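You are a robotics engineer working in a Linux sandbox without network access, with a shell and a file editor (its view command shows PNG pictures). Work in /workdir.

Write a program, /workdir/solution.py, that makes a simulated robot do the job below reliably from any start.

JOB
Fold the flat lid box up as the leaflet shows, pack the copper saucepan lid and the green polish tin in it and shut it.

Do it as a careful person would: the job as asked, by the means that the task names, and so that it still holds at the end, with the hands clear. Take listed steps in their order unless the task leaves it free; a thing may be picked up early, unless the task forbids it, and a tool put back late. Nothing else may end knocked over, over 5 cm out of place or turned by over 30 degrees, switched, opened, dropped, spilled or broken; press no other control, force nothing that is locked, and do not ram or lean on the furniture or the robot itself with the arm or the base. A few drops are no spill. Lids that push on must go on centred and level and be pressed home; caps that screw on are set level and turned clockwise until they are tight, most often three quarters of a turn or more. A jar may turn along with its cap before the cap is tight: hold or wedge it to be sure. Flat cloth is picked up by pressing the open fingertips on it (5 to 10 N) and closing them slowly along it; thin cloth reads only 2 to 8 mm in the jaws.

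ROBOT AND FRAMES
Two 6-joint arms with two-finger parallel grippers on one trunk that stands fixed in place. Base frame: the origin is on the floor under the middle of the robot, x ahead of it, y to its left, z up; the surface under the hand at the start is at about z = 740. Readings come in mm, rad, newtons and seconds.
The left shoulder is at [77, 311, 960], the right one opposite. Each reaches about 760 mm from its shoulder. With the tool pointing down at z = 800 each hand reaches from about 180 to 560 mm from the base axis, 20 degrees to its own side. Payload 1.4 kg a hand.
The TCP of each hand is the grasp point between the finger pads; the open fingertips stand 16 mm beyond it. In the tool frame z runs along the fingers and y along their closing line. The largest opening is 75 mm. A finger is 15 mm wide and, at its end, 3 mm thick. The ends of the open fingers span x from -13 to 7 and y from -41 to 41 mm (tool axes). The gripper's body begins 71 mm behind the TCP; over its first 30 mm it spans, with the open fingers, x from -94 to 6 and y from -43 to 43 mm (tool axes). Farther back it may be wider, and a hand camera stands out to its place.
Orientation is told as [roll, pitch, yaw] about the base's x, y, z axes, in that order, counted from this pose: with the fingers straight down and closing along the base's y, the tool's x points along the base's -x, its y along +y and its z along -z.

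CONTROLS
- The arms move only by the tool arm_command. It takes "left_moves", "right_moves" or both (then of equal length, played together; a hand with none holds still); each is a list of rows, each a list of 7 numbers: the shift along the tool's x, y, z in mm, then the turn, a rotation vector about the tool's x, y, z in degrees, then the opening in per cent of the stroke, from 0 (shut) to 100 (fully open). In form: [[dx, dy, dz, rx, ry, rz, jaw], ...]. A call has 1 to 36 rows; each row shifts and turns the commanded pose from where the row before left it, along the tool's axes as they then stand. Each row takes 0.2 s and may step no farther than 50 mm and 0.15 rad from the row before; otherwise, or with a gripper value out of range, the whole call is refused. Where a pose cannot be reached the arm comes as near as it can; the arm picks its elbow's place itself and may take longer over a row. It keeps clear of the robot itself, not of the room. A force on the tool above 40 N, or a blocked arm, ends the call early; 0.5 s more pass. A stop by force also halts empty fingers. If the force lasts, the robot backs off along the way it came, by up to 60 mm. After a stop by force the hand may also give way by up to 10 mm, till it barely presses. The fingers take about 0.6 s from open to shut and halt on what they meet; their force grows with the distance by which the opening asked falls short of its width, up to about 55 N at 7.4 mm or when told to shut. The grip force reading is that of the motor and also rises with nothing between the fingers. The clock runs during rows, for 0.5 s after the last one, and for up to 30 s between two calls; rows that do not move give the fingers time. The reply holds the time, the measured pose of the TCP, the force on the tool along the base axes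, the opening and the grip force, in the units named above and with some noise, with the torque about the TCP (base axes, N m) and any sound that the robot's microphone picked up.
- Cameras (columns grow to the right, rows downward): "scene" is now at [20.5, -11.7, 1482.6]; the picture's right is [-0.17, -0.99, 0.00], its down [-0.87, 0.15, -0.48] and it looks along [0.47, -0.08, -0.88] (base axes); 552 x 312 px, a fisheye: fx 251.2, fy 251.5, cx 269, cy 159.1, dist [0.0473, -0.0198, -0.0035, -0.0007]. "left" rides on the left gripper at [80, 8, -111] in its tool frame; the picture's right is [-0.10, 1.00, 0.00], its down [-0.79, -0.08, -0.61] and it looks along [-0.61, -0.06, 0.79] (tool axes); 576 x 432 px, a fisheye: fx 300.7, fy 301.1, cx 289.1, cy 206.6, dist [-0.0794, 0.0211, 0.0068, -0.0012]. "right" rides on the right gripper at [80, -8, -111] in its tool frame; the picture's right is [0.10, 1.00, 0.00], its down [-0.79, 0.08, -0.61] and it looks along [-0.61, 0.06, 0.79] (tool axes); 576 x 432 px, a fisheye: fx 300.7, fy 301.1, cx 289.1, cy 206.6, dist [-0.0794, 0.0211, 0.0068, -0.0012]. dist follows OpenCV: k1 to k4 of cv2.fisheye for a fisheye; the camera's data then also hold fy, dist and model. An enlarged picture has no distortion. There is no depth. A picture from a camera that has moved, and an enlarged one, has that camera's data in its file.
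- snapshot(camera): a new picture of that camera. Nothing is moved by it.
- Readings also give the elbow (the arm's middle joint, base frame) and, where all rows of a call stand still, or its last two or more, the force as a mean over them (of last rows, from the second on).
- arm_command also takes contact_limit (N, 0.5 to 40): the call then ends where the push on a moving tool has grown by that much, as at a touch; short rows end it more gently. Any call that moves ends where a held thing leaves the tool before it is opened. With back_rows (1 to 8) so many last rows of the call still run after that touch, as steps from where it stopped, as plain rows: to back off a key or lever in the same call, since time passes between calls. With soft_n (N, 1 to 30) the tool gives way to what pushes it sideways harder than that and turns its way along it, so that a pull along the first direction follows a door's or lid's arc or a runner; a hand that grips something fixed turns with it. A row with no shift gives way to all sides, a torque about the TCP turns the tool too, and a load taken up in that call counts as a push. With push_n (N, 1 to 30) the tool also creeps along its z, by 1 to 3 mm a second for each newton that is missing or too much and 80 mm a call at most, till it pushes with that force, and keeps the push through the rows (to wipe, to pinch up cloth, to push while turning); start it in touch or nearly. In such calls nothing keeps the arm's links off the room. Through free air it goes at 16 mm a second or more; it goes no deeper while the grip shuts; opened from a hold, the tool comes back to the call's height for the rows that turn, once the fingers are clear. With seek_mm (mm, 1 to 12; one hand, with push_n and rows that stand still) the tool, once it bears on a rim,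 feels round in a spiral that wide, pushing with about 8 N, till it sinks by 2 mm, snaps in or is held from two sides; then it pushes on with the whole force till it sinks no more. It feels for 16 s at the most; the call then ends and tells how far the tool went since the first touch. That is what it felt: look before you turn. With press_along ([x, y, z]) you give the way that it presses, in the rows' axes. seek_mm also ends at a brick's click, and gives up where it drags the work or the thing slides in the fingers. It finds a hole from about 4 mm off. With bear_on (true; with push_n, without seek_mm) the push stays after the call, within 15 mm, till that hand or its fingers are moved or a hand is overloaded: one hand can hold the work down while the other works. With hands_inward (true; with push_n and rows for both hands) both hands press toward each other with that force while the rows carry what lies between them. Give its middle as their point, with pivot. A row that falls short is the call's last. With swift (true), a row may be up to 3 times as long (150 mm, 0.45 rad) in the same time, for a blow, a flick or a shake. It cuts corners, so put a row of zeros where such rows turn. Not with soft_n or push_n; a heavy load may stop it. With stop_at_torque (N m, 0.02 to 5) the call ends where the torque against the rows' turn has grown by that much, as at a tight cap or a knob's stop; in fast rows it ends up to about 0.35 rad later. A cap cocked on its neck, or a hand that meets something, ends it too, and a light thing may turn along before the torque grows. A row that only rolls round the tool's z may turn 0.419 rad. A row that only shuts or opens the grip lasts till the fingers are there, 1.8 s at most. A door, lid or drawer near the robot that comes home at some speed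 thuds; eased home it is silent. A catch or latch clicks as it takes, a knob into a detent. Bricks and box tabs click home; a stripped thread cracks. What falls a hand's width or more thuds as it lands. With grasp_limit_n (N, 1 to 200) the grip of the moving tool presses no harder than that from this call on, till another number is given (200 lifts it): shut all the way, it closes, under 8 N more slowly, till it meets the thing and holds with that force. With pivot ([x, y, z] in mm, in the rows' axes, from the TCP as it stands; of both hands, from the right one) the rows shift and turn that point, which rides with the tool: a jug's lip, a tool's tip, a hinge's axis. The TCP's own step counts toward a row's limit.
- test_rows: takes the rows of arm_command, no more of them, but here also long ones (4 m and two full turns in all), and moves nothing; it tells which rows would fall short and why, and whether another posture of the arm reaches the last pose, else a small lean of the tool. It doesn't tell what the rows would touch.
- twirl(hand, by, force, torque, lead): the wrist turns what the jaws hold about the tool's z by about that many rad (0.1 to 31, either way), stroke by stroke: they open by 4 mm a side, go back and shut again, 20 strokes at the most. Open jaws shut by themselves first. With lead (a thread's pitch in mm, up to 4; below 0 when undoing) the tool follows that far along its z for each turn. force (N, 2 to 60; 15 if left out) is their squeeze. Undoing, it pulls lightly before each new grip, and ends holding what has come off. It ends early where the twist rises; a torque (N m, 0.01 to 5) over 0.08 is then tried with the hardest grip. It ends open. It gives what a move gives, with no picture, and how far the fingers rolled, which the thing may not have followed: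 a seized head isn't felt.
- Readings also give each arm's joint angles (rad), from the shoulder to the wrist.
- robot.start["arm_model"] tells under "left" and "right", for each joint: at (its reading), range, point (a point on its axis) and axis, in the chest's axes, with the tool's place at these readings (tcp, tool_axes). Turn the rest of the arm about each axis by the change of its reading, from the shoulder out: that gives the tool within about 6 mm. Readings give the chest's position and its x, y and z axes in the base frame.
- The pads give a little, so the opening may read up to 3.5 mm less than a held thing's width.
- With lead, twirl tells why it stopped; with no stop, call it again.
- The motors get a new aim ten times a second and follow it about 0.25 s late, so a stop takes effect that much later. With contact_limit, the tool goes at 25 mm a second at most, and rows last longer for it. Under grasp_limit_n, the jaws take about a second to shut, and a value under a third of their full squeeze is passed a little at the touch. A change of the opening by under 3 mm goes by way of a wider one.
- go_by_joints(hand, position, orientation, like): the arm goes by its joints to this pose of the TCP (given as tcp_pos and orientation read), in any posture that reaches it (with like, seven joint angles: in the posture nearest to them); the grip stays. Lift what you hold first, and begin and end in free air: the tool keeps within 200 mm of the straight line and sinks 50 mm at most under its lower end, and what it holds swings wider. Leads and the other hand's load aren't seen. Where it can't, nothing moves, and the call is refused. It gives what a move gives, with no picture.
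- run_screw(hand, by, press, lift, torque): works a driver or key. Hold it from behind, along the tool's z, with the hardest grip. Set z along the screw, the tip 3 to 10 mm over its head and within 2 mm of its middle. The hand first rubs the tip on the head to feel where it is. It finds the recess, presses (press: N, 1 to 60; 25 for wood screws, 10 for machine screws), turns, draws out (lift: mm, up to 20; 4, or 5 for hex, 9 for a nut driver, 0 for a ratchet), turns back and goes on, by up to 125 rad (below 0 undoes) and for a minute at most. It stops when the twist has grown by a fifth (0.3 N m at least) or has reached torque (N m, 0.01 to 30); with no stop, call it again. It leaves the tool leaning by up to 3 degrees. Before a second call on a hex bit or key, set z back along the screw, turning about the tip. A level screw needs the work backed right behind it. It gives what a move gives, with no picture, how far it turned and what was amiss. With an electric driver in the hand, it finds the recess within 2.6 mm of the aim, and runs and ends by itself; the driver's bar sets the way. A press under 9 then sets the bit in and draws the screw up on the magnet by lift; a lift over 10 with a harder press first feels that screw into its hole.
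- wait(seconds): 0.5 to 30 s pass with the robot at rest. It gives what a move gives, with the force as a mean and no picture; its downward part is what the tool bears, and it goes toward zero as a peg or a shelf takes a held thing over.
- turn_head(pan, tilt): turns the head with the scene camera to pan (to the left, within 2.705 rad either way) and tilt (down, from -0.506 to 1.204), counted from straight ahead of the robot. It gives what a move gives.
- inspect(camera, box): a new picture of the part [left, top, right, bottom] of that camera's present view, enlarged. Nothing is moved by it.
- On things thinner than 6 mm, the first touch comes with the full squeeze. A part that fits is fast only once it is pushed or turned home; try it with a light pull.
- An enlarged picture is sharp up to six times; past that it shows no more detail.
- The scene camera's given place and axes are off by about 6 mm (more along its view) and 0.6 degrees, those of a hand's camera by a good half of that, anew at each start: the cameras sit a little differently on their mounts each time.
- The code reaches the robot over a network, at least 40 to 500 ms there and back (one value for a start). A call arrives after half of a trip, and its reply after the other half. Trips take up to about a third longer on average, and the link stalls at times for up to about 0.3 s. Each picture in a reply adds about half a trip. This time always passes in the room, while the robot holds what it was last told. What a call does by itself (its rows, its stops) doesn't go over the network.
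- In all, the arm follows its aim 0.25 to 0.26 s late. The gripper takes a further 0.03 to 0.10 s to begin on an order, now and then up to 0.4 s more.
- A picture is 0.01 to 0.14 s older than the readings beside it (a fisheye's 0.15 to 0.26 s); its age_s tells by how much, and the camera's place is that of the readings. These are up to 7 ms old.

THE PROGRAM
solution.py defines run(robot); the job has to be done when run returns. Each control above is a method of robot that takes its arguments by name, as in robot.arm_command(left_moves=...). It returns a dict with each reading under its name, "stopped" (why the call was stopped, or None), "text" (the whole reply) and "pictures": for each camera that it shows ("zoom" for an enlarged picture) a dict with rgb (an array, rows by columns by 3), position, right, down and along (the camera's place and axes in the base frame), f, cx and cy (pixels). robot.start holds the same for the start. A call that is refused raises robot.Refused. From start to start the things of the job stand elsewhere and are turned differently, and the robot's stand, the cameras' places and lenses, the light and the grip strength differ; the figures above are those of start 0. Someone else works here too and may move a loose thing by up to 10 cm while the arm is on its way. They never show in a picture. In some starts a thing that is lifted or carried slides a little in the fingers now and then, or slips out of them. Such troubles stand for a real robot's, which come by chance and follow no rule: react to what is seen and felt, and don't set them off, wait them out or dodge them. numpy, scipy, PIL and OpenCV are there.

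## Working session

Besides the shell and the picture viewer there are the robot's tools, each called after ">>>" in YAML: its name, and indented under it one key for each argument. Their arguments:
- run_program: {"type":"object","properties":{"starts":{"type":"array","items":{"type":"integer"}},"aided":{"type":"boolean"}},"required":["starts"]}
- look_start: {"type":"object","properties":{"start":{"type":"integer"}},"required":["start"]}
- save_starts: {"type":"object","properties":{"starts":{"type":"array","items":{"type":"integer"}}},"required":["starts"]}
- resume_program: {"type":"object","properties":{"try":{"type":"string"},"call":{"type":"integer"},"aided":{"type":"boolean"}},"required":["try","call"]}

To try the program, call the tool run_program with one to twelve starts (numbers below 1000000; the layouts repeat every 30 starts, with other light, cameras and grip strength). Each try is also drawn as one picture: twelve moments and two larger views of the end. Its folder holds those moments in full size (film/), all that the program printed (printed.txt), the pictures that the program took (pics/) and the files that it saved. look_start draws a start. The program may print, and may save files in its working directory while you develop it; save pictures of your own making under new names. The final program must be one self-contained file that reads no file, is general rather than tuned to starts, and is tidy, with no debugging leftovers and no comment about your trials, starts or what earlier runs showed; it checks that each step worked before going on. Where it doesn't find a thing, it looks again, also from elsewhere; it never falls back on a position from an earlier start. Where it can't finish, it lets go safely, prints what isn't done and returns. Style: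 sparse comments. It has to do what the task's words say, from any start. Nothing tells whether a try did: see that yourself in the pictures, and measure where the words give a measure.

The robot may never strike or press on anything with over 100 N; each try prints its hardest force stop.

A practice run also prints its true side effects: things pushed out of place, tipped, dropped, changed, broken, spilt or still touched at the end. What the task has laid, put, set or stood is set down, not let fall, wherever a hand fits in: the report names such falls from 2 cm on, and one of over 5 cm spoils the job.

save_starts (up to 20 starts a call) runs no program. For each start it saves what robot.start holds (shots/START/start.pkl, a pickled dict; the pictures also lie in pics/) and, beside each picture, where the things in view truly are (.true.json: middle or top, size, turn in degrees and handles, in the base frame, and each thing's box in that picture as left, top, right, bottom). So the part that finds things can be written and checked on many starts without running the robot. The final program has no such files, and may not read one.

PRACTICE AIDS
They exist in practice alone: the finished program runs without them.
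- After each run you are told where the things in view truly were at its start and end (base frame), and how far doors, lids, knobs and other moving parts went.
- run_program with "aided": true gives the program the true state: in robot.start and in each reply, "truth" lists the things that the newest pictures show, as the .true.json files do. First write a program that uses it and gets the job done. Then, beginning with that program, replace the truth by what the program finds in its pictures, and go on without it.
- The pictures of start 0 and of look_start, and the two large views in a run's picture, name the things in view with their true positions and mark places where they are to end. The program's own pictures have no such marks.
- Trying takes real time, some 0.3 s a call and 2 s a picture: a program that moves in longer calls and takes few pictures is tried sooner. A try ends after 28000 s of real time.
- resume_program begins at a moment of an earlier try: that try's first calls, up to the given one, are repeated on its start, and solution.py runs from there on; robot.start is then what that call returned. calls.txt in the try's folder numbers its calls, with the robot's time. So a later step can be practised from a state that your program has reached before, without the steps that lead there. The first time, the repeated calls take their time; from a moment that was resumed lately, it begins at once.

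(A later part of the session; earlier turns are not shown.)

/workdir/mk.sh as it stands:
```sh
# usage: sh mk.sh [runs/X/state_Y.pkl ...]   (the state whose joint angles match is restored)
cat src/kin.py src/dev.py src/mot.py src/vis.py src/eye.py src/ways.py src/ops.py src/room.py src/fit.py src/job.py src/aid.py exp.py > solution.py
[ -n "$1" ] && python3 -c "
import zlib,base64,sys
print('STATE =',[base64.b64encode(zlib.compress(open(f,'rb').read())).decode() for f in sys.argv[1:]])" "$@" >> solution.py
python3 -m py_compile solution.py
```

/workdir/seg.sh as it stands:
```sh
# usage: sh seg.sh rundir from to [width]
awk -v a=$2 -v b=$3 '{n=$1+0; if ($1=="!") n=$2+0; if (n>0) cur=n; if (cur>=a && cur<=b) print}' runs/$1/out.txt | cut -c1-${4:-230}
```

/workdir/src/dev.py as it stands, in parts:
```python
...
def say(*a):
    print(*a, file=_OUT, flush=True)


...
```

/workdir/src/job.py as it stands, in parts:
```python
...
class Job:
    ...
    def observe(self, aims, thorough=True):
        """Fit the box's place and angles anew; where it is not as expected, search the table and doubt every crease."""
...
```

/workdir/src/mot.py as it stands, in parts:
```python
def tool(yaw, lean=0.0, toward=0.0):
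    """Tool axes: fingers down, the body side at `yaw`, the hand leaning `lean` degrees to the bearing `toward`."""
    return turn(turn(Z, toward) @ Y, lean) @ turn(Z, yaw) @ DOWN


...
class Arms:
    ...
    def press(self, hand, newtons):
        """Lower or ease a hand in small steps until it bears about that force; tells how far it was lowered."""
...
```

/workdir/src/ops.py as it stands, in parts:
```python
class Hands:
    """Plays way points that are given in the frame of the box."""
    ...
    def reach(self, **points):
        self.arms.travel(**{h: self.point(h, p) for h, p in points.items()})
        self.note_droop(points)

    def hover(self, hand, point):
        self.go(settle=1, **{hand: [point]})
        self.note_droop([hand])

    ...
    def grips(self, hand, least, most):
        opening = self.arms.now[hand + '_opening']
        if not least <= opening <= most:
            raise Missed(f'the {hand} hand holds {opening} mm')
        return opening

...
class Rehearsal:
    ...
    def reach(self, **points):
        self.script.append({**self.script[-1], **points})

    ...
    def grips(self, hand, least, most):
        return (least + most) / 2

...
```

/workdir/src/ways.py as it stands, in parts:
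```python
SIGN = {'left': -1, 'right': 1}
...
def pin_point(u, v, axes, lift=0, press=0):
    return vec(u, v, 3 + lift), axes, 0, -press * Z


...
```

```bash
cd /workdir && for s in 75 76 84 66 87 63; do echo "--- $s"; grep -E "curl_wall|roll_front|catch_wall|seat_tabs" runs/063_start$s/out.txt | sed -n 4,14p | cut -c1-170; done
```

```text
--- 75
212 curl_wall l at [-104.1 30.5 22.8] o2.2 g54 err [10 -14 13] F [-4 2 17]  | 457,-116,0 S-=89 FE-=90
213 curl_wall r at [15.5 -91.7 80.5] o51.2 g0 err [ 1 -10 -2] F [-2 -7 2]  | 458,-114,0 y-12 FE+=96 FW=91 WT=21 IW=13
214 curl_wall r at [15.2 -88.8 81.4] o51.2 g0 err [ 2 -12 -4] F [-6 -6 0]  | 459,-113,0 S-=90 FW=90 WT=24
215 curl_wall r at [14.9 -77.7 65.2] o51.8 g0 err [1 4 4] F [-6 -3 6]  | S+=76 FE+=107 WT=53
216 curl_wall r at [14.8 -75.2 51.6] o51.8 g1 err [1 11 5] F [-3 -2 8]  | S+=89 FE+=112 WT=80
217 curl_wall r at [13.8 -74.7 47.8] o45.1 g1 err [0 16 15] F [-0 0 24]  | S+=92 FE+=110 WT=86 IW=15
218 roll_front r at [13.6 -77 12.8] o24.9 g7 err [-1 5 2] F [3 1 4]  | S+=90 FE+=90 FW=89 WT=95 IW=65
219 roll_front r at [12.9 -83.2 14.4] o8.4 g54 err [-1 2 1] F [-1 0 3]  | 459,-114,0 S+=88 FW=90 WT=71 IW=109
220 roll_front r at [13.4 -84.2 14.4] o8.4 g54 err [-1 4 2] F [5 3 4]  |
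222 seat_tabs r at [12.4 -84 15.4] o8.7 g33 err [-0 2 -2] F [3 2 -1]  | 460,-115,1
223 seat_tabs r at [10.9 -88.3 10.4] o21.8 g34 err [-4 4 15] F [4 -4 23] gap30 | 466,-103,0 y-13 t0 S+=89 WT=80 IW=100
--- 76
230 curl_wall l at [-106.1 29.2 23.4] o2.1 g60 err [ 4 -20 16] F [-3 5 19]  | 423,-126,0 S-=90 FE-=90 FE+=90 FW=90
231 curl_wall r at [19.8 -91 78.5] o51.7 g0 err [ 1 -12 -4] F [7 -4 -0]  | FE+=96 FW=91 WT=24 IW=13
232 curl_wall r at [18.3 -85.6 82 ] o51.7 g0 err [ 1 -13 -5] F [7 -5 -0]  | 423,-125,0 y3 FE+=97 WT=28 IW=12
233 curl_wall r at [17.6 -75.6 65.8] o52.1 g0 err [-0 3 5] F [-4 -2 7]  | S+=77 FE+=107 FW=90 WT=54 IW=13
234 curl_wall r at [17.6 -73.9 52.8] o52.1 g0 err [-0 9 7] F [-1 -0 8]  | S+=87 FE+=112 WT=77 IW=14
235 curl_wall r at [15.5 -71.8 46.3] o43.5 g1 err [-2 16 13] F [-0 1 25]  | S+=92 FE+=110 WT=84 IW=16
236 roll_front r at [14.9 -76.7 12.4] o26.4 g3 err [-3 2 1] F [-3 -0 3]  | S+=90 FE+=90 FW=89 WT=93 IW=66
237 roll_front r at [14.1 -83.1 13.7] o8.6 g52 err [-3 0 1] F [4 1 2]  | 424,-125,0 S+=88 FW=90 WT=70 IW=110
238 roll_front r at [14.2 -84.8 13.8] o8.6 g52 err [-3 1 1] F [5 2 -1]  |
240 seat_tabs r at [14.2 -84.3 14.4] o8.7 g31 err [-3 1 -3] F [2 0 -3]  |
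241 seat_tabs r at [12.7 -87.6 9 ] o22.2 g34 err [-4 1 14] F [2 -4 24] gap22 | 426,-114,0 S-=91 S+=89 WT=80 IW=101
--- 84
193 curl_wall l at [-104.3 28.4 23.2] o2.2 g57 err [ 8 -17 13] F [-3 1 21]  | 452,-70,0 S-=89 FE-=90
194 curl_wall r at [19.3 -91.3 80.3] o51.8 g0 err [ 3 -11 -3] F [-6 -8 3]  | 453,-68,0 y-4 FE+=95 FW=91 WT=20 IW=12
195 curl_wall r at [19 -88.3 79.8] o51.8 g0 err [ 5 -14 -6] F [8 -5 0]  | FE+=96 WT=26
196 curl_wall r at [18.8 -78.7 65.3] o52.2 g0 err [2 0 3] F [3 -2 6]  | S+=77 FE+=106 FW=90 WT=54 IW=13
197 curl_wall r at [19 -76.5 52.2] o52.2 g1 err [2 7 6] F [-3 -1 8]  | S+=89 FE+=110 WT=81 IW=12
198 curl_wall r at [17.2 -73 47.8] o42.5 g0 err [1 16 14] F [-0 -1 23]  | S+=92 FE+=108 WT=86 IW=15
199 roll_front r at [16.4 -76.2 13.8] o22.7 g13 err [-0 3 2] F [-6 -2 5]  | S+=89 FE+=90 FW=89 WT=91 IW=72
200 roll_front r at [15.6 -81.8 14.9] o8.6 g47 err [-0 1 1] F [-2 -1 4]  | 454,-69,0 S+=88 FW=90 WT=73 IW=107
201 roll_front r at [15.8 -83.6 14.8] o8.6 g47 err [-0 2 2] F [4 3 5]  |
203 seat_tabs r at [15.7 -83.5 15.7] o8.6 g36 err [0 1 -2] F [-3 -0 1]  | t0
204 seat_tabs r at [12 -86.9 10.7] o22.0 g36 err [-5 1 16] F [5 -3 22] gap30 | 457,-59,0 S+=89 WT=81 IW=99
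--- 66
280 curl_wall l at [-105.8 31.8 22.7] o1.9 g60 err [ 7 -19 12] F [-3 2 11]  | 425,-105,0 S-=89
281 curl_wall r at [15.5 -92.6 80.1] o51.5 g0 err [ 2 -12 -1] F [9 -6 1]  | 425,-104,0 FE-=90 FE+=96 FW=91 WT=22 IW=13
282 curl_wall r at [13.4 -89.5 81.1] o51.5 g0 err [ 4 -16 -3] F [6 -7 -1]  | 426,-103,0 y6 S+=71 FE+=97 WT=24
283 curl_wall r at [13.1 -79.6 67.1] o51.8 g0 err [2 0 7] F [-6 -2 7]  | S+=74 FE+=107 FW=90 WT=51
284 curl_wall r at [13 -76.7 54.3] o52.2 g1 err [1 7 9] F [0 0 7]  | S+=86 FE+=116 WT=75 IW=14
285 curl_wall r at [11 -74.3 48.4] o43.5 g1 err [-0 15 16] F [3 2 25]  | S+=92 FE+=112 WT=84 IW=15
299 roll_front l at [-113.3 28.8 22.2] o1.9 g60 err [11 -19 15] F [-2 0 16]  | 418,-52,0 y6
300 catch_wall r at [ 11 -182.2 96 ] o74.9 g0 err [-4 1 -7] F [-8 3 1]  |
302 catch_wall r at [11.3 -91.9 62 ] o74.9 g0 err [-3 -2 -10] F [6 -2 -2]  | S+=75 FE-=83 FE+=84 FW=72 WT=58 IW=5
303 catch_wall l at [-105.4 30.1 23.1] o1.9 g60 err [ 6 -17 12] F [-4 0 16]  | 418,-53,0 S-=89 FE-=88
304 catch_wall r at [ 9.5 -62.1 73.6] o74.9 g0 err [-2 -6 -14] F [8 -7 -2]  | 418,-52,0 y7 S+=74 FE-=90 FE+=101 FW=90 WT=44 IW=4
--- 87
189 curl_wall l at [-102.7 31.5 24.3] o2.1 g51 err [ 9 -17 15] F [-3 0 16]  | 411,-80,1 S-=90 FE-=90 IW=3
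190 curl_wall r at [14.6 -91.1 78.2] o51.5 g0 err [ 0 -10 -3] F [1 -5 0]  | 412,-78,0 y1 FE+=96 FW=91 WT=25 IW=13
191 curl_wall r at [15.3 -90.4 80.2] o51.4 g0 err [ 2 -12 -6] F [1 -6 -2]  | 413,-76,0
192 curl_wall r at [14.8 -79.3 64.4] o51.8 g0 err [1 2 5] F [-5 -3 6]  | S+=77 FE+=107 FW=90 WT=55
193 curl_wall r at [15.2 -77.7 52.4] o52.0 g0 err [2 8 8] F [1 -0 8]  | S+=89 FE+=111 WT=81 IW=12
194 curl_wall r at [12.1 -74.4 47.4] o43.0 g0 err [-1 17 16] F [3 0 29]  | S+=92 FE+=110 WT=86 IW=15
216 roll_front l at [-108.9 30.5 21.2] o2.1 g51 err [14 -19 13] F [-1 -3 13]  | FW=50
217 catch_wall r at [ 14.9 -179.4 111.3] o74.7 g0 err [-5 -6 -6] F [-7 3 1]  | 405,-32,0 y1
219 catch_wall r at [14 -93.1 61.5] o74.7 g0 err [-4 -5 -11] F [-7 -0 1]  |
220 catch_wall l at [-102.4 30.1 22.3] o2.1 g51 err [ 7 -16 10] F [-3 2 12]  | 405,-33,0 S-=90 FE-=87 FW=50
221 catch_wall r at [12 -62.1 72.2] o74.9 g1 err [-2 -7 -15] F [4 -6 -2]  | 405,-32,0 y2 S+=75 FE-=90 FE+=101 FW=90 WT=43 IW=6
--- 63
235 curl_wall l at [-102.4 30.2 24.1] o2.0 g60 err [6 -8 11] F [-2 2 18]  | S-=91 FE-=89
236 curl_wall r at [15.6 -94.5 81.2] o51.8 g0 err [-3 -9 -3] F [-4 -10 3]  | 424,-41,0 S-=90 FE-=90 FE+=94 FW=91 WT=20 IW=13
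237 curl_wall r at [16 -93.1 81.1] o51.8 g0 err [-4 -14 -4] F [-3 -9 1]  | FE+=95 WT=23
238 curl_wall r at [16.3 -81.3 65.6] o52.1 g0 err [-2 2 4] F [-2 -6 6]  | S+=78 FE+=105 FW=90 WT=54
239 curl_wall r at [16.1 -78.9 51.7] o52.1 g0 err [-1 9 6] F [-1 -5 9]  | S+=90 FE+=106 WT=83
240 curl_wall r at [16 -81.6 36.8] o43.4 g1 err [-1 12 4] F [3 4 3]  | FE+=91 WT=98 IW=37
241 roll_front r at [16.8 -76.8 16.9] o24.4 g14 err [-1 6 5] F [-1 1 4]  | 424,-42,0 FE+=90 WT=97 IW=62
242 roll_front r at [16.2 -84.5 17.9] o8.7 g49 err [-2 4 4] F [-1 -2 4]  | 424,-41,1 S+=88 WT=70 IW=110
243 roll_front r at [18.9 -84.3 17.9] o8.7 g48 err [-1 5 5] F [3 7 6]  | 423,-42,1 y-31
245 seat_tabs r at [17.8 -84.2 18.9] o8.7 g32 err [-0 1 1] F [-3 -2 -0]  | 423,-44,1 t0
246 seat_tabs r at [13.3 -91.3 12.1] o21.6 g32 err [-7 6 17] F [2 -1 26] gap30 | 437,-31,0 S+=89 WT=82 IW=98
```

```bash
cd /workdir && sh seg.sh 063_start62 0 112 190 | grep -vE "^[0-9]+ (pick|set_|unpin|pin )"
```

```text
>> blank found 0
blank 1.17 [ 454.7 -179.1   33.5] 242 [-0.1 -0.9 -5.   0.2  0.4 -0.2]
  seen [ 455.5 -179.3   33.5] d[0. 0. 0.] [0]
== MARK blank_found0 call 7 time 9.7 | 457,-174,0 y34 t0 
>> left hand calibrated 0
  seen [ 455.2 -179.2   33.6] d[-0.3  0.1  0. ] [0]
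cal residual 0.4
left 6 [-0.  -0.2 -0.  -2.2  3.4 -2.5] [-5.   7.7 -0.2] [ 2.6 -1.6 -1.5  0.4 -0.3 -0.5]
  seen [ 455.5 -179.3   33.6] d[ 0. -0.  0.] [0]
== MARK left_hand_calibrated0 call 23 time 39.0 | 457,-174,0 y34 t0 
>> right hand calibrated 0
  seen [ 455.2 -179.2   33.6] d[-0.3  0.1  0. ] [0]
cal residual 0.5
right 6 [-0.7 -0.  -0.1 -0.6  0.3 -3. ] [-7.1  1.3 -1.2] [ 1.6 -1.5  2.9  0.1 -0.1 -0.4]
  seen [ 455.5 -179.3   33.6] d[-0.   0.1  0. ] [0]
== MARK right_hand_calibrated0 call 39 time 68.3 | 457,-174,0 y34 t0 
>> sides up 0
plan [ 455.5 -179.3   33.6] -> [ 455.5 -179.3   33.6] -97 None
plan [ 455.5 -179.3   33.6] -> [ 455.5 -179.3   33.6] -108 None
plan [ 455.5 -179.3   33.6] -> [ 455.5 -179.3   33.6] -37 None
plan [ 455.5 -179.3   33.6] -> [ 455.5 -179.3   33.6] -190 None
plan [ 455.5 -179.3   33.6] -> [ 455.5 -179.3   33.6] -103 None
plan [ 455.5 -179.3   33.6] -> [ 455.5 -179.3   33.6] -101 None
plan [ 455.5 -179.3   33.6] -> [ 455.5 -179.3   33.6] 18 None
{'s': -1, 'hand': 'right', 'flat': np.True_, 'roll': 12, 'lean': 0, 'yaw': -90}
plan [ 455.5 -179.3   33.6] -> [ 455.5 -179.3   33.6] 18 None
polish tin [ 407.3 -455.3] [ 404.7 -459.6] [411.0, -450.0, 749.0]
50 prise r at [-125.6 -43.6 79.2] o74.8 g0 err [0 1 -1] F [1 -2 1]  |
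  seen [ 455.4 -179.3   33.5] d[-0.   0.1 -0.1] [0]
52 hover r at [-124.8 -44.7 12.5] o74.8 g0 err [1 0 -1] F [-0 0 1]  |
53 prise r at [-131.3 -45.5 -2 ] o74.4 g0 err [12 3 5] F [4 -1 16]  |
54 prise r at [-131.3 -45.6 -2.5] o74.4 g0 err [12 3 7] F [0 2 22]  |
55 prise r at [-126.8 -43.7 -2.5] o64.0 g12 err [12 5 7] F [-1 -1 18]  | 456,-175,0
56 prise r at [-121.1 -44.3 6.1] o48.8 g0 err [-6 7 6] F [3 -3 12]  | 456,-176,0 S-=2
57 prise r at [-124.9 -44.8 4.2] o75.0 g0 err [-0 -0 -2] F [4 -2 -3]  | 456,-175,0
58 prise r at [-129.9 -45.2 -2.4] o74.8 g0 err [12 3 5] F [-0 1 16]  |
59 prise r at [-129.4 -44.4 -2.8] o74.8 g0 err [12 4 7] F [3 -1 20]  |
60 prise r at [-126.4 -43.3 -2.6] o66.4 g12 err [11 5 7] F [1 -3 20]  | 455,-176,0
61 prise r at [-116.3 -43.1 7.7] o48.4 g0 err [-9 7 7] F [-4 1 10]  | 454,-178,0 S-=3
62 prise r at [-123.5 -43.4 4.8] o75.0 g0 err [-0 1 -1] F [3 -1 -2]  | 455,-176,0
63 prise r at [-124.2 -43.2 78.5] o75.0 g0 err [-1 1 -3] F [1 -0 -3]  |
64 fold_side r at [-125.5 -42.2 90.2] o75.0 g0 err [1 -1 -1] F [-3 4 0]  |
  seen [ 452.3 -182.3   32.8] d[-1.1 -0.9 -0.7] [0]
66 fold_side l at [12.6 22.7 93.8] o0.0 g42 err [4 1 1] F [-1 10 0]  |
69 hover r at [-130.7 -33.8 23.5] o75.0 g0 err [0 -1 0] F [2 1 3]  |
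70 fold_side r at [-119.6 -33.2 11.9] o75.0 g0 err [-16 3 -5] F [-9 3 2]  | 460,-182,0
71 fold_side r at [-77.5 -33.2 52.2] o22.0 g0 err [1 1 0] F [-5 3 1]  | 461,-182,0 S-=4
72 fold_side r at [-49 -38.1 33.3] o22.0 g0 err [1 0 -1] F [-5 4 2] gap43 |
73 fold_side r at [-59.1 -33.7 30.7] o22.0 g0 err [1 2 -2] F [4 -3 -2] gap51 |
74 fold_side r at [-62.4 -32.8 31.3] o22.0 g0 err [1 2 -2] F [4 -2 -1] gap53 |
75 fold_side r at [-119.3 -31.7 101.4] o22.0 g0 err [1 1 -3] F [-0 -0 -3]  |
  seen [ 458.2 -187.9   33.2] d[-1.3 -0.5 -0.3] S-=7/4 [0]
== MARK sides_up0 call 78 time 151.2 | 461,-182,0 y34 t0 S-=4
>> sides up 1
plan [ 458.2 -187.9   33.2] -> [ 458.2 -187.9   33.2] -98 None
plan [ 458.2 -187.9   33.2] -> [ 458.2 -187.9   33.2] -116 None
plan [ 458.2 -187.9   33.2] -> [ 458.2 -187.9   33.2] -40 None
plan [ 458.2 -187.9   33.2] -> [ 458.2 -187.9   33.2] -190 None
plan [ 458.2 -187.9   33.2] -> [ 458.2 -187.9   33.2] -104 None
plan [ 458.2 -187.9   33.2] -> [ 458.2 -187.9   33.2] -101 None
plan [ 458.2 -187.9   33.2] -> [ 458.2 -187.9   33.2] 18 None
{'s': -1, 'hand': 'right', 'flat': np.True_, 'roll': 12, 'lean': 0, 'yaw': -90}
plan [ 458.2 -187.9   33.2] -> [ 458.2 -187.9   33.2] 18 None
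81 prise r at [-128.4 -44.4 80.2] o74.8 g0 err [-1 -0 -0] F [-1 0 1]  |
  seen [ 457.6 -188.2   33.1] d[-1.9 -0.9 -0.5] [0]
83 hover r at [-127.9 -44.3 12.6] o74.8 g0 err [0 -1 0] F [-0 1 2]  |
84 prise r at [-133.1 -45.1 -2.2] o74.6 g0 err [12 2 6] F [1 0 15]  |
85 prise r at [-133.8 -44.5 -3 ] o74.6 g0 err [11 3 8] F [2 -1 22]  |
86 prise r at [-128.6 -42.9 -3 ] o62.4 g10 err [11 4 7] F [1 -1 21]  | 459,-184,0
87 prise r at [-126.4 -43.8 5.8] o48.0 g0 err [-8 7 7] F [-2 -2 15]  | 460,-183,1 S-=3
88 prise r at [-129.5 -45.1 3.5] o75.0 g0 err [-0 0 -2] F [3 -2 -1]  | 461,-180,0
89 prise r at [-133.4 -46.3 -2.6] o74.4 g0 err [13 3 6] F [6 -2 17]  |
90 prise r at [-134.6 -45 -3.3] o74.6 g0 err [12 4 7] F [5 -3 21]  |
91 prise r at [-128.9 -44.2 -2.8] o61.2 g10 err [12 4 7] F [-1 -1 21]  | 459,-182,0
92 prise r at [-124.1 -44.2 7.5] o48.0 g0 err [-8 8 8] F [-3 1 12]  | 460,-182,0 S-=4
93 prise r at [-129.3 -44.1 3.6] o74.4 g0 err [0 1 -2] F [4 -2 -3]  | 461,-180,0
94 prise r at [-129.4 -45.4 76.3] o74.4 g0 err [0 -0 -4] F [1 -0 -3]  |
95 fold_side r at [-131.6 -43.9 88.1] o74.4 g0 err [1 -2 -2] F [-0 1 2]  |
  seen [ 457.5 -186.6   32.9] d[-2.  -1.3 -0.6] [0]
97 fold_side l at [9.7 23.5 95.2] o0.0 g40 err [2 2 2] F [-1 10 1]  |
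101 hover r at [-132.7 -35.5 22.7] o74.4 g0 err [-1 0 -1] F [-0 -0 2]  |
102 fold_side r at [-119.2 -33.6 13.5] o74.8 g2 err [-15 4 -4] F [-8 2 0]  | 465,-185,0
103 fold_side r at [-78.1 -34.8 51.1] o22.2 g0 err [1 1 -2] F [-5 3 1]  | 466,-185,0 S-=3
104 fold_side r at [-48.6 -38 34 ] o22.2 g0 err [2 2 -1] F [-6 5 2] gap43 |
105 fold_side r at [-59.4 -35.5 30.9] o22.2 g0 err [2 3 -2] F [3 -2 -2] gap52 |
106 fold_side r at [-63.3 -34 31.4] o22.2 g0 err [1 3 -2] F [5 -3 -2] gap54 |
107 fold_side r at [-119.3 -32.5 103.9] o22.2 g0 err [2 1 -2] F [-0 1 -1]  |
  seen [ 462.9 -190.6   33.4] d[-1.6 -0.3 -0.1] [0]
== MARK sides_up1 call 110 time 219.1 | 466,-185,0 y34 t0 S-=3
>> sides up 2
plan [ 462.9 -190.6   33.4] -> [ 462.9 -190.6   33.4] -102 None
plan [ 462.9 -190.6   33.4] -> [ 462.9 -190.6   33.4] -121 None
plan [ 462.9 -190.6   33.4] -> [ 462.9 -190.6   33.4] -41 None
plan [ 462.9 -190.6   33.4] -> [ 462.9 -190.6   33.4] -187 None
plan [ 462.9 -190.6   33.4] -> [ 462.9 -190.6   33.4] -108 None
plan [ 462.9 -190.6   33.4] -> [ 462.9 -190.6   33.4] -101 None
plan [ 462.9 -190.6   33.4] -> [ 462.9 -190.6   33.4] 18 None
{'s': -1, 'hand': 'right', 'flat': np.True_, 'roll': 12, 'lean': 0, 'yaw': -90}
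plan [ 462.9 -190.6   33.4] -> [ 462.9 -190.6   33.4] 18 None
```

```bash
cd /workdir && sh seg.sh 063_start62 110 244 190 | grep -vE "^[0-9]+ (pick|set_|unpin|pin |hover)|^plan.* -[0-9]+ None|seen|>>" | grep -E "S-=|MISS|hand|plan|o[56][0-9]\.[0-9] g" | cut -c1-150; grep "!" runs/063_start62/out.txt | head -2; echo; for s in 63 66 75 76 78 84 87; do echo "-- $s: $(grep -E "^\{'s'|MARK sides|prise.* o[456][0-9]\.[0-9] g" runs/063_start$s/out.txt | sed -E "s/^[0-9]+ prise . at .* o([0-9.]+) g([0-9]+) err.* F \[[^ ]* [^ ]* ([-0-9]*)\][^S]*(S.=[0-9]+)?.*/(o\1 g\2 F\3 \4)/; s/\{'s': (-?1), 'hand': '(.)[a-z]*', 'flat': np.(.)[a-z_]*, 'roll': ([0-9]*), 'lean': ([0-9]*), 'yaw': (-?[0-9]*)\}/\n   [\1 \2 \3 \4 \5 \6]/; s/== MARK.*\|//" | tr '\n' ' ' | sed 's/   \[/\n   [/g')"; done
```

```text
118 prise r at [-127.1 -41.4 -2.5] o64.0 g12 err [12 6 7] F [0 -2 19]  | 464,-187,0
119 prise r at [-121 -43.1 6.1] o49.0 g0 err [-6 8 6] F [1 -3 12]  | 463,-187,0 S-=4
123 prise r at [-126.8 -42.5 -2.6] o65.6 g10 err [10 5 7] F [-0 -0 19]  | 462,-188,0
124 prise r at [-121.9 -42.4 7.8] o48.0 g0 err [-12 8 7] F [-3 1 10]  | 463,-188,0 S-=5
134 fold_side r at [-120 -33.6 12.9] o75.0 g0 err [-16 4 -4] F [-3 -3 0]  | 469,-190,0 S-=6
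== MARK sides_up2 call 142 time 287.9 | 470,-190,0 y34 t0 S-=6
plan [ 467.3 -195.9   33.3] -> [ 467.3 -195.9   33.3] 18 None
{'s': -1, 'hand': 'right', 'flat': np.True_, 'roll': 12, 'lean': 0, 'yaw': -90}
plan [ 467.3 -195.9   33.3] -> [ 467.3 -195.9   33.3] 18 None
149 prise r at [-129.2 -42.3 -2.4] o60.8 g11 err [11 5 7] F [-1 -1 17]  | 469,-191,0
150 prise r at [-125.5 -42.4 5.9] o47.6 g0 err [-5 8 6] F [3 -3 11]  | 470,-191,1 S-=5
154 prise r at [-129.8 -43.3 -2.7] o59.8 g14 err [11 5 7] F [1 -2 21]  | 469,-190,0
155 prise r at [-128.4 -43 7.5] o48.0 g0 err [-10 9 8] F [-5 0 12]  | 471,-189,1 S-=4
165 fold_side r at [-77.9 -33.1 52 ] o21.8 g0 err [1 2 -1] F [-4 4 1]  | 479,-189,0 S-=7
== MARK sides_up3 call 172 time 354.3 | 479,-189,0 y35 t0 S-=7
plan [ 475.8 -195.2   34. ] -> [ 475.8 -195.2   34. ] 18 None
{'s': -1, 'hand': 'right', 'flat': np.True_, 'roll': 12, 'lean': 0, 'yaw': -90}
plan [ 475.8 -195.2   34. ] -> [ 475.8 -195.2   34. ] 18 None
180 prise r at [-128.1 -40.6 -2.9] o63.2 g9 err [12 6 7] F [1 -2 20]  | 477,-191,0 S-=6
185 prise r at [-129.5 -41.3 -2.4] o60.0 g9 err [12 5 7] F [-2 -1 17]  | 478,-190,0
186 prise r at [-129.9 -42 8.3] o50.8 g10 err [-11 9 8] F [-7 1 12]  | 480,-188,0 S-=22
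187 prise r at [-132.8 -43.3 4.4] o75.0 g0 err [-1 2 -2] F [5 -3 -3]  | 481,-186,0 S-=6
197 fold_side r at [-83.3 -30.3 52.9] o21.8 g0 err [2 0 -0] F [-5 4 1]  | 492,-190,0 y37 S-=12
== MARK sides_up4 call 204 time 423.4 | 492,-190,0 y37 t0 S-=12
plan [ 489.2 -196.1   36.1] -> [ 489.2 -196.1   36.1] 18 None
{'s': -1, 'hand': 'right', 'flat': np.True_, 'roll': 12, 'lean': 0, 'yaw': -90}
plan [ 489.2 -196.1   36.1] -> [ 489.2 -196.1   36.1] 18 None
212 prise r at [-128 -41.7 -2.6] o61.6 g10 err [11 4 8] F [-2 1 18]  | 490,-192,0
213 prise r at [-129.4 -42.6 6.4] o50.8 g13 err [-8 8 8] F [-5 0 14]  | 492,-190,0 S-=28
214 prise r at [-131.5 -42.9 3.1] o75.0 g0 err [-1 3 -3] F [3 -4 -3]  | 493,-187,0 S-=13
217 prise r at [-128.1 -41.8 -2.4] o59.4 g7 err [13 6 8] F [-1 -4 18]  | 490,-190,0
218 prise r at [-127.3 -41.6 7.6] o51.2 g9 err [-10 10 9] F [-5 0 14]  | 491,-189,0 S-=33
219 prise r at [-132.5 -41.4 3 ] o75.0 g0 err [-0 3 -3] F [3 -3 -1]  | 493,-186,0 y38 S-=13
227 fold_side r at [-118.6 -33.1 13.6] o75.0 g0 err [-14 5 -3] F [-9 3 2]  | 497,-190,0 S-=14
228 fold_side r at [-94.2 -31.1 50.8] o22.4 g2 err [-11 2 -1] F [-8 3 1]  | 501,-190,0 y39 S-=88
229 fold_side r at [-64.2 -29.9 34.2] o22.4 g1 err [-10 7 1] F [-9 5 4] gap41 | S-=130
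230 fold_side r at [-64 -31.4 32.9] o22.4 g2 err [-8 8 2] F [-7 4 3] gap44 | S-=132
231 fold_side r at [-64.1 -32.5 32.3] o22.4 g1 err [-6 8 2] F [-5 5 4] gap46 | S-=134
232 fold_side r at [-122.5 -28.6 102.4] o22.2 g0 err [2 2 -3] F [0 1 -3]  | S-=77
== MARK sides_up5 call 235 time 490.5 | 501,-190,0 y39 t0 S-=77
{'s': 1, 'hand': 'left', 'flat': np.True_, 'roll': 3, 'lean': 24, 'yaw': 90}
MISSED sides up left hand out of reach, approached as far as the arm can: row 15 (row 15: the arm can't take that pose from this posture; short by 30.
== MARK sides_up6 call 243 time 508.7 | 501,-190,0 y39 t0 S-=77
{'s': 1, 'hand': 'left', 'flat': np.True_, 'roll': 3, 'lean': 24, 'yaw': 90}
MISSED sides up left hand out of reach, approached as far as the arm can: row 15 (row 15: the arm can't take that pose from this posture; short by 18.

-- 63:  
   [-1 l T 12 4 90] (o52.1 g0 F13 ) (o67.2 g8 F16 S-=26)  496,100,0 y-4 t0   
   [-1 r F 12 4 90]  498,99,0 y-3 t0 BE-=-2  
   [1 r T 12 4 90] (o66.9 g9 F21 ) (o65.5 g12 F22 S+=20) (o65.2 g12 F20 ) (o63.6 g9 F23 S+=30)  376,18,0 y-20 t0 BE-=-2 
-- 66:  
   [-1 r T 12 0 -90] (o61.1 g15 F23 ) (o60.2 g10 F14 S-=18)  363,-111,0 y8 t0   
   [-1 r T 12 0 -90] (o61.1 g9 F23 ) (o59.5 g8 F13 S-=22) (o63.7 g12 F21 ) (o48.6 g0 F5 S-=7)  344,-99,0 y7 t0   
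   [1 r T 12 4 90] (o64.3 g11 F20 ) (o63.0 g13 F22 S+=20) (o65.6 g8 F22 ) (o63.7 g8 F22 S+=30)  348,-105,0 y7 t0   
   [-1 r T 12 4 90] (o60.5 g17 F23 ) (o51.5 g10 F13 S-=22) (o61.4 g14 F21 S+=77) (o48.3 g0 F9 S-=8)  393,-112,0 y14 t0 S-=17  
   [-1 r F 12 4 90]  398,-117,0 y14 t0 S-=78 
-- 75:  
   [-1 l T 12 24 90] (o68.9 g10 F26 ) (o66.9 g8 F20 S-=20) (o67.2 g10 F24 ) (o51.5 g9 F15 S-=27)  487,-164,0 y-19 t0   
   [1 r T 12 4 90] (o67.2 g10 F18 ) (o65.8 g12 F22 S+=20) (o67.2 g14 F20 ) (o51.5 g16 F17 S-=79)  442,-144,0 y-20 t0  
-- 76:  
   [-1 r T 12 0 -90] (o64.4 g12 F18 ) (o48.3 g0 F9 ) (o65.9 g10 F18 ) (o47.3 g0 F5 S-=2)  452,-155,0 y28 t0 S-=3  
   [-1 r T 12 0 -90] (o65.0 g13 F22 ) (o47.9 g0 F12 S-=5) (o64.4 g12 F17 ) (o49.0 g0 F6 S-=6)  461,-159,0 y29 t0 S-=20  
   [-1 r F 12 0 -90]  465,-163,0 y29 t0 S-=78  
   [1 r T 12 4 90] (o59.9 g10 F15 S-=78) (o58.5 g12 F19 S+=18) (o60.4 g10 F17 ) (o48.5 g0 F17 S+=7)  380,-144,0 y0 t0 S-=78 
-- 78:  
   [-1 l T 12 4 90] (o68.5 g12 F18 ) (o66.2 g9 F16 S-=22) (o67.5 g8 F18 ) (o51.2 g13 F11 S-=29)  492,114,0 y5 t0   
   [1 r T 12 4 90] (o65.3 g10 F20 S-=77) (o64.0 g12 F22 S+=19) (o67.4 g9 F21 ) (o64.6 g10 F21 S+=30)  378,15,0 y-15 t0  
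-- 84:  
   [-1 r T 12 4 90] (o61.6 g12 F22 ) (o59.4 g9 F18 S-=19) (o60.8 g12 F22 ) (o51.1 g16 F16 S-=23)  521,-5,0 y32 t0   
   [1 r T 12 4 90] (o64.1 g15 F19 ) (o63.0 g9 F21 S+=19) (o67.7 g8 F21 ) (o64.1 g8 F21 S+=30)  394,-78,0 y-3 t0  
-- 87:  
   [-1 r T 12 0 -90] (o64.2 g8 F22 ) (o63.0 g10 F15 S-=20) (o66.9 g8 F20 ) (o47.4 g0 F11 S-=10)  484,-90,0 y34 t0 S-=78  
   [1 r T 12 4 90] (o62.1 g14 F20 ) (o61.1 g9 F19 S+=19) (o63.5 g11 F20 ) (o61.9 g11 F19 S+=28)  390,-95,0 y-3 t0  
```

```bash
cd /workdir && cp exp.py exp_whole.py && cat > exp.py <<'E'


def flatten(m, s, hand, axes):
    m.go(**{hand: [pin_point(140 * s, -45, axes, 50)]})
    m.go(speed=60, **{hand: [pin_point(146 * s, -45, axes, 3), pin_point(146 * s, -45, axes, 0, 8)]})
    m.go(**{hand: [pin_point(146 * s, -45, axes, 50)]})


def trial(m, s, hand, axes, press=19, limit=13, r0=-3, stepwise=True):
    point = functools.partial(pinch_point, (157 * s, -45 * SIGN[hand]), s * X, axes)
    m.reach(**{hand: point(r0, lift=80)})
    m.job.observe({}, False)
    m.hover(hand, point(r0, lift=12))
    m.go(**{hand: [point(r0, lift=w) for w in (5, 5, 1)] + [point(r0, press=n) for n in (5, 10, 15)]})
    sunk = m.press(hand, press)
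    m.go(settle=3, grasp_limit_n=limit, **{hand: [point(r0, 70, -sunk, 15, 48)]})
    width = m.grips(hand, 45, 75)
    if stepwise:
        for r in (0, 2, 4, 7, 10, 14):
            m.go(**{hand: [point(r, width, -sunk, 15, 48)]})
    else:
        m.go(settle=2, **{hand: [point(r, width, -sunk, 15, 48) for r in np.linspace(0, 14, 8)]})
    m.go(**{hand: [point(14, width, -sunk, 12), point(0, lift=2), point(-3, lift=5)]})
    m.go(grasp_limit_n=200, **{hand: [point(-3, lift=50)]})


def go(job, a, robot):
    m = Hands(job)
    for lean, kw in ((0, {}), (-6, {}), (0, dict(press=26)), (6, {})):
        say('#### trial', lean, kw)
        flatten(m, -1, 'right', tool(-90))
        trial(m, -1, 'right', tool(-90, lean, -90), **kw)
E
sh mk.sh runs/063_start62/state_sides_up0.pkl runs/063_start76/state_sides_up0.pkl; ls runs | tail -3
```

```text
063_start78
063_start84
063_start87
```

>>> resume_program:
  try: "063_start62"
  call: 78
  aided: true

```text
start 62: the program ran to its end; ended at 219 s after 45 calls; force stops 1, the hardest at 40 N; side effects: lid box is still touched; picture: runs/064_start62/film.png
truly, at the start (base frame, mm): flat lid box middle [457.0, -174.0, 741.0], turned 34.0 degrees; copper saucepan lid middle [578.0, 359.0, 755.0], turned -129.0 degrees; flat lid box inside top [456.0, -172.0, 743.0], turned 34.0 degrees; green polish tin middle [411.0, -450.0, 749.0], turned -179.0 degrees; flat lid box lid middle [331.0, 11.0, 741.0], turned to -0.0 degrees (shut 90.0, open 0.0); flat lid box left lid wing middle [232.0, -54.0, 741.0], turned to 0.0 degrees (shut 90.0, open 0.0); flat lid box lid flap middle [272.0, 97.0, 741.0], turned to 0.0 degrees (shut 90.0, open 0.0); flat lid box back wall middle [393.0, -79.0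, 741.0], turned to -0.0 degrees (shut 90.0, open 0.0); flat lid box left back ear middle [287.0, -154.0, 741.0], turned to 0.0 degrees (shut 90.0, open 0.0); flat lid box right lid wing middle [427.0, 80.0, 741.0], turned to 0.0 degrees (shut 90.0, open 0.0); flat lid box left side middle [351.0, -247.0, 741.0], turned to 0.0 degrees (shut 90.0, open 0.0); flat lid box right back ear middle [500.0, -8.0, 741.0], turned to 0.0 degrees (shut 90.0, open 0.0); flat lid box left front ear middle [415.0, -339.0, 741.0], turned to -0.0 degrees (shut 90.0, open 0.0); flat lid box front wall middle [522.0, -268.0, 741.0], turned to -0.0 degrees (shut 90.0, open 0.0); flat lid box wall top middle [540.0, -293.0, 741.0], turned to -0.0 degrees (shut 90.0, open 0.0); flat lid box right side middle [564.0, -101.0, 741.0], turned to 0.0 degrees (shut 90.0, open 0.0)
truly, at the end (base frame, mm): flat lid box middle [461.0, -178.0, 742.0], turned 35.0 degrees; copper saucepan lid middle [578.0, 359.0, 755.0], turned -129.0 degrees; flat lid box inside top [460.0, -177.0, 743.0], turned 35.0 degrees; green polish tin middle [417.0, -476.0, 749.0], turned -179.0 degrees; flat lid box left side middle [355.0, -252.0, 744.0], turned to 5.4 degrees (shut 90.0, open 0.0); flat lid box left front ear middle [419.0, -344.0, 744.0], turned to 0.0 degrees (shut 90.0, open 0.0); flat lid box front wall middle [526.0, -273.0, 741.0], turned to 0.0 degrees (shut 90.0, open 0.0); flat lid box left back ear middle [291.0, -159.0, 744.0], turned to -0.0 degrees (shut 90.0, open 0.0); flat lid box wall top middle [543.0, -298.0, 741.0], turned to -0.0 degrees (shut 90.0, open 0.0); flat lid box inner wall middle [561.0, -323.0, 741.0], turned to 0.0 degrees (shut 90.0, open 0.0); flat lid box back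 wall middle [396.0, -84.0, 742.0], turned to -0.0 degrees (shut 90.0, open 0.0); flat lid box right side middle [567.0, -105.0, 742.0], turned to 0.1 degrees (shut 90.0, open 0.0); flat lid box right front ear middle [631.0, -198.0, 742.0], turned to 0.0 degrees (shut 90.0, open 0.0); flat lid box left lid wing middle [235.0, -59.0, 742.0], turned to 0.0 degrees (shut 90.0, open 0.0); flat lid box lid middle [334.0, 5.0, 741.0], turned to 0.0 degrees (shut 90.0, open 0.0); flat lid box right back ear middle [503.0, -13.0, 742.0], turned to 0.3 degrees (shut 90.0, open 0.0)
truly, parts that move: flat lid box lid turns from 90 (shut) to 0 (open) degrees: -0 at the start, -0.1 to -0 on the way, 0 at the end; flat lid box left lid wing turns from 90 (shut) to 0 (open) degrees: 0 at the start, 0 to 0 on the way, 0 at the end; flat lid box lid flap turns from 90 (shut) to 0 (open) degrees: 0 at the start, 0 to 0 on the way, 0 at the end; flat lid box back wall turns from 90 (shut) to 0 (open) degrees: -0 at the start, -0 to 0.2 on the way, -0 at the end; flat lid box left back ear turns from 90 (shut) to 0 (open) degrees: 0 at the start, 0 to 0 on the way, -0 at the end; flat lid box right lid wing turns from 90 (shut) to 0 (open) degrees: 0 at the start, 0 to 0 on the way, 0 at the end; flat lid box left side turns from 90 (shut) to 0 (open) degrees: 0 at the start, 0 to 22.3 on the way, 5.4 at the end; flat lid box right back ear turns from 90 (shut) to 0 (open) degrees: 0 at the start, 0 to 0.3 on the way, 0.3 at the end
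```

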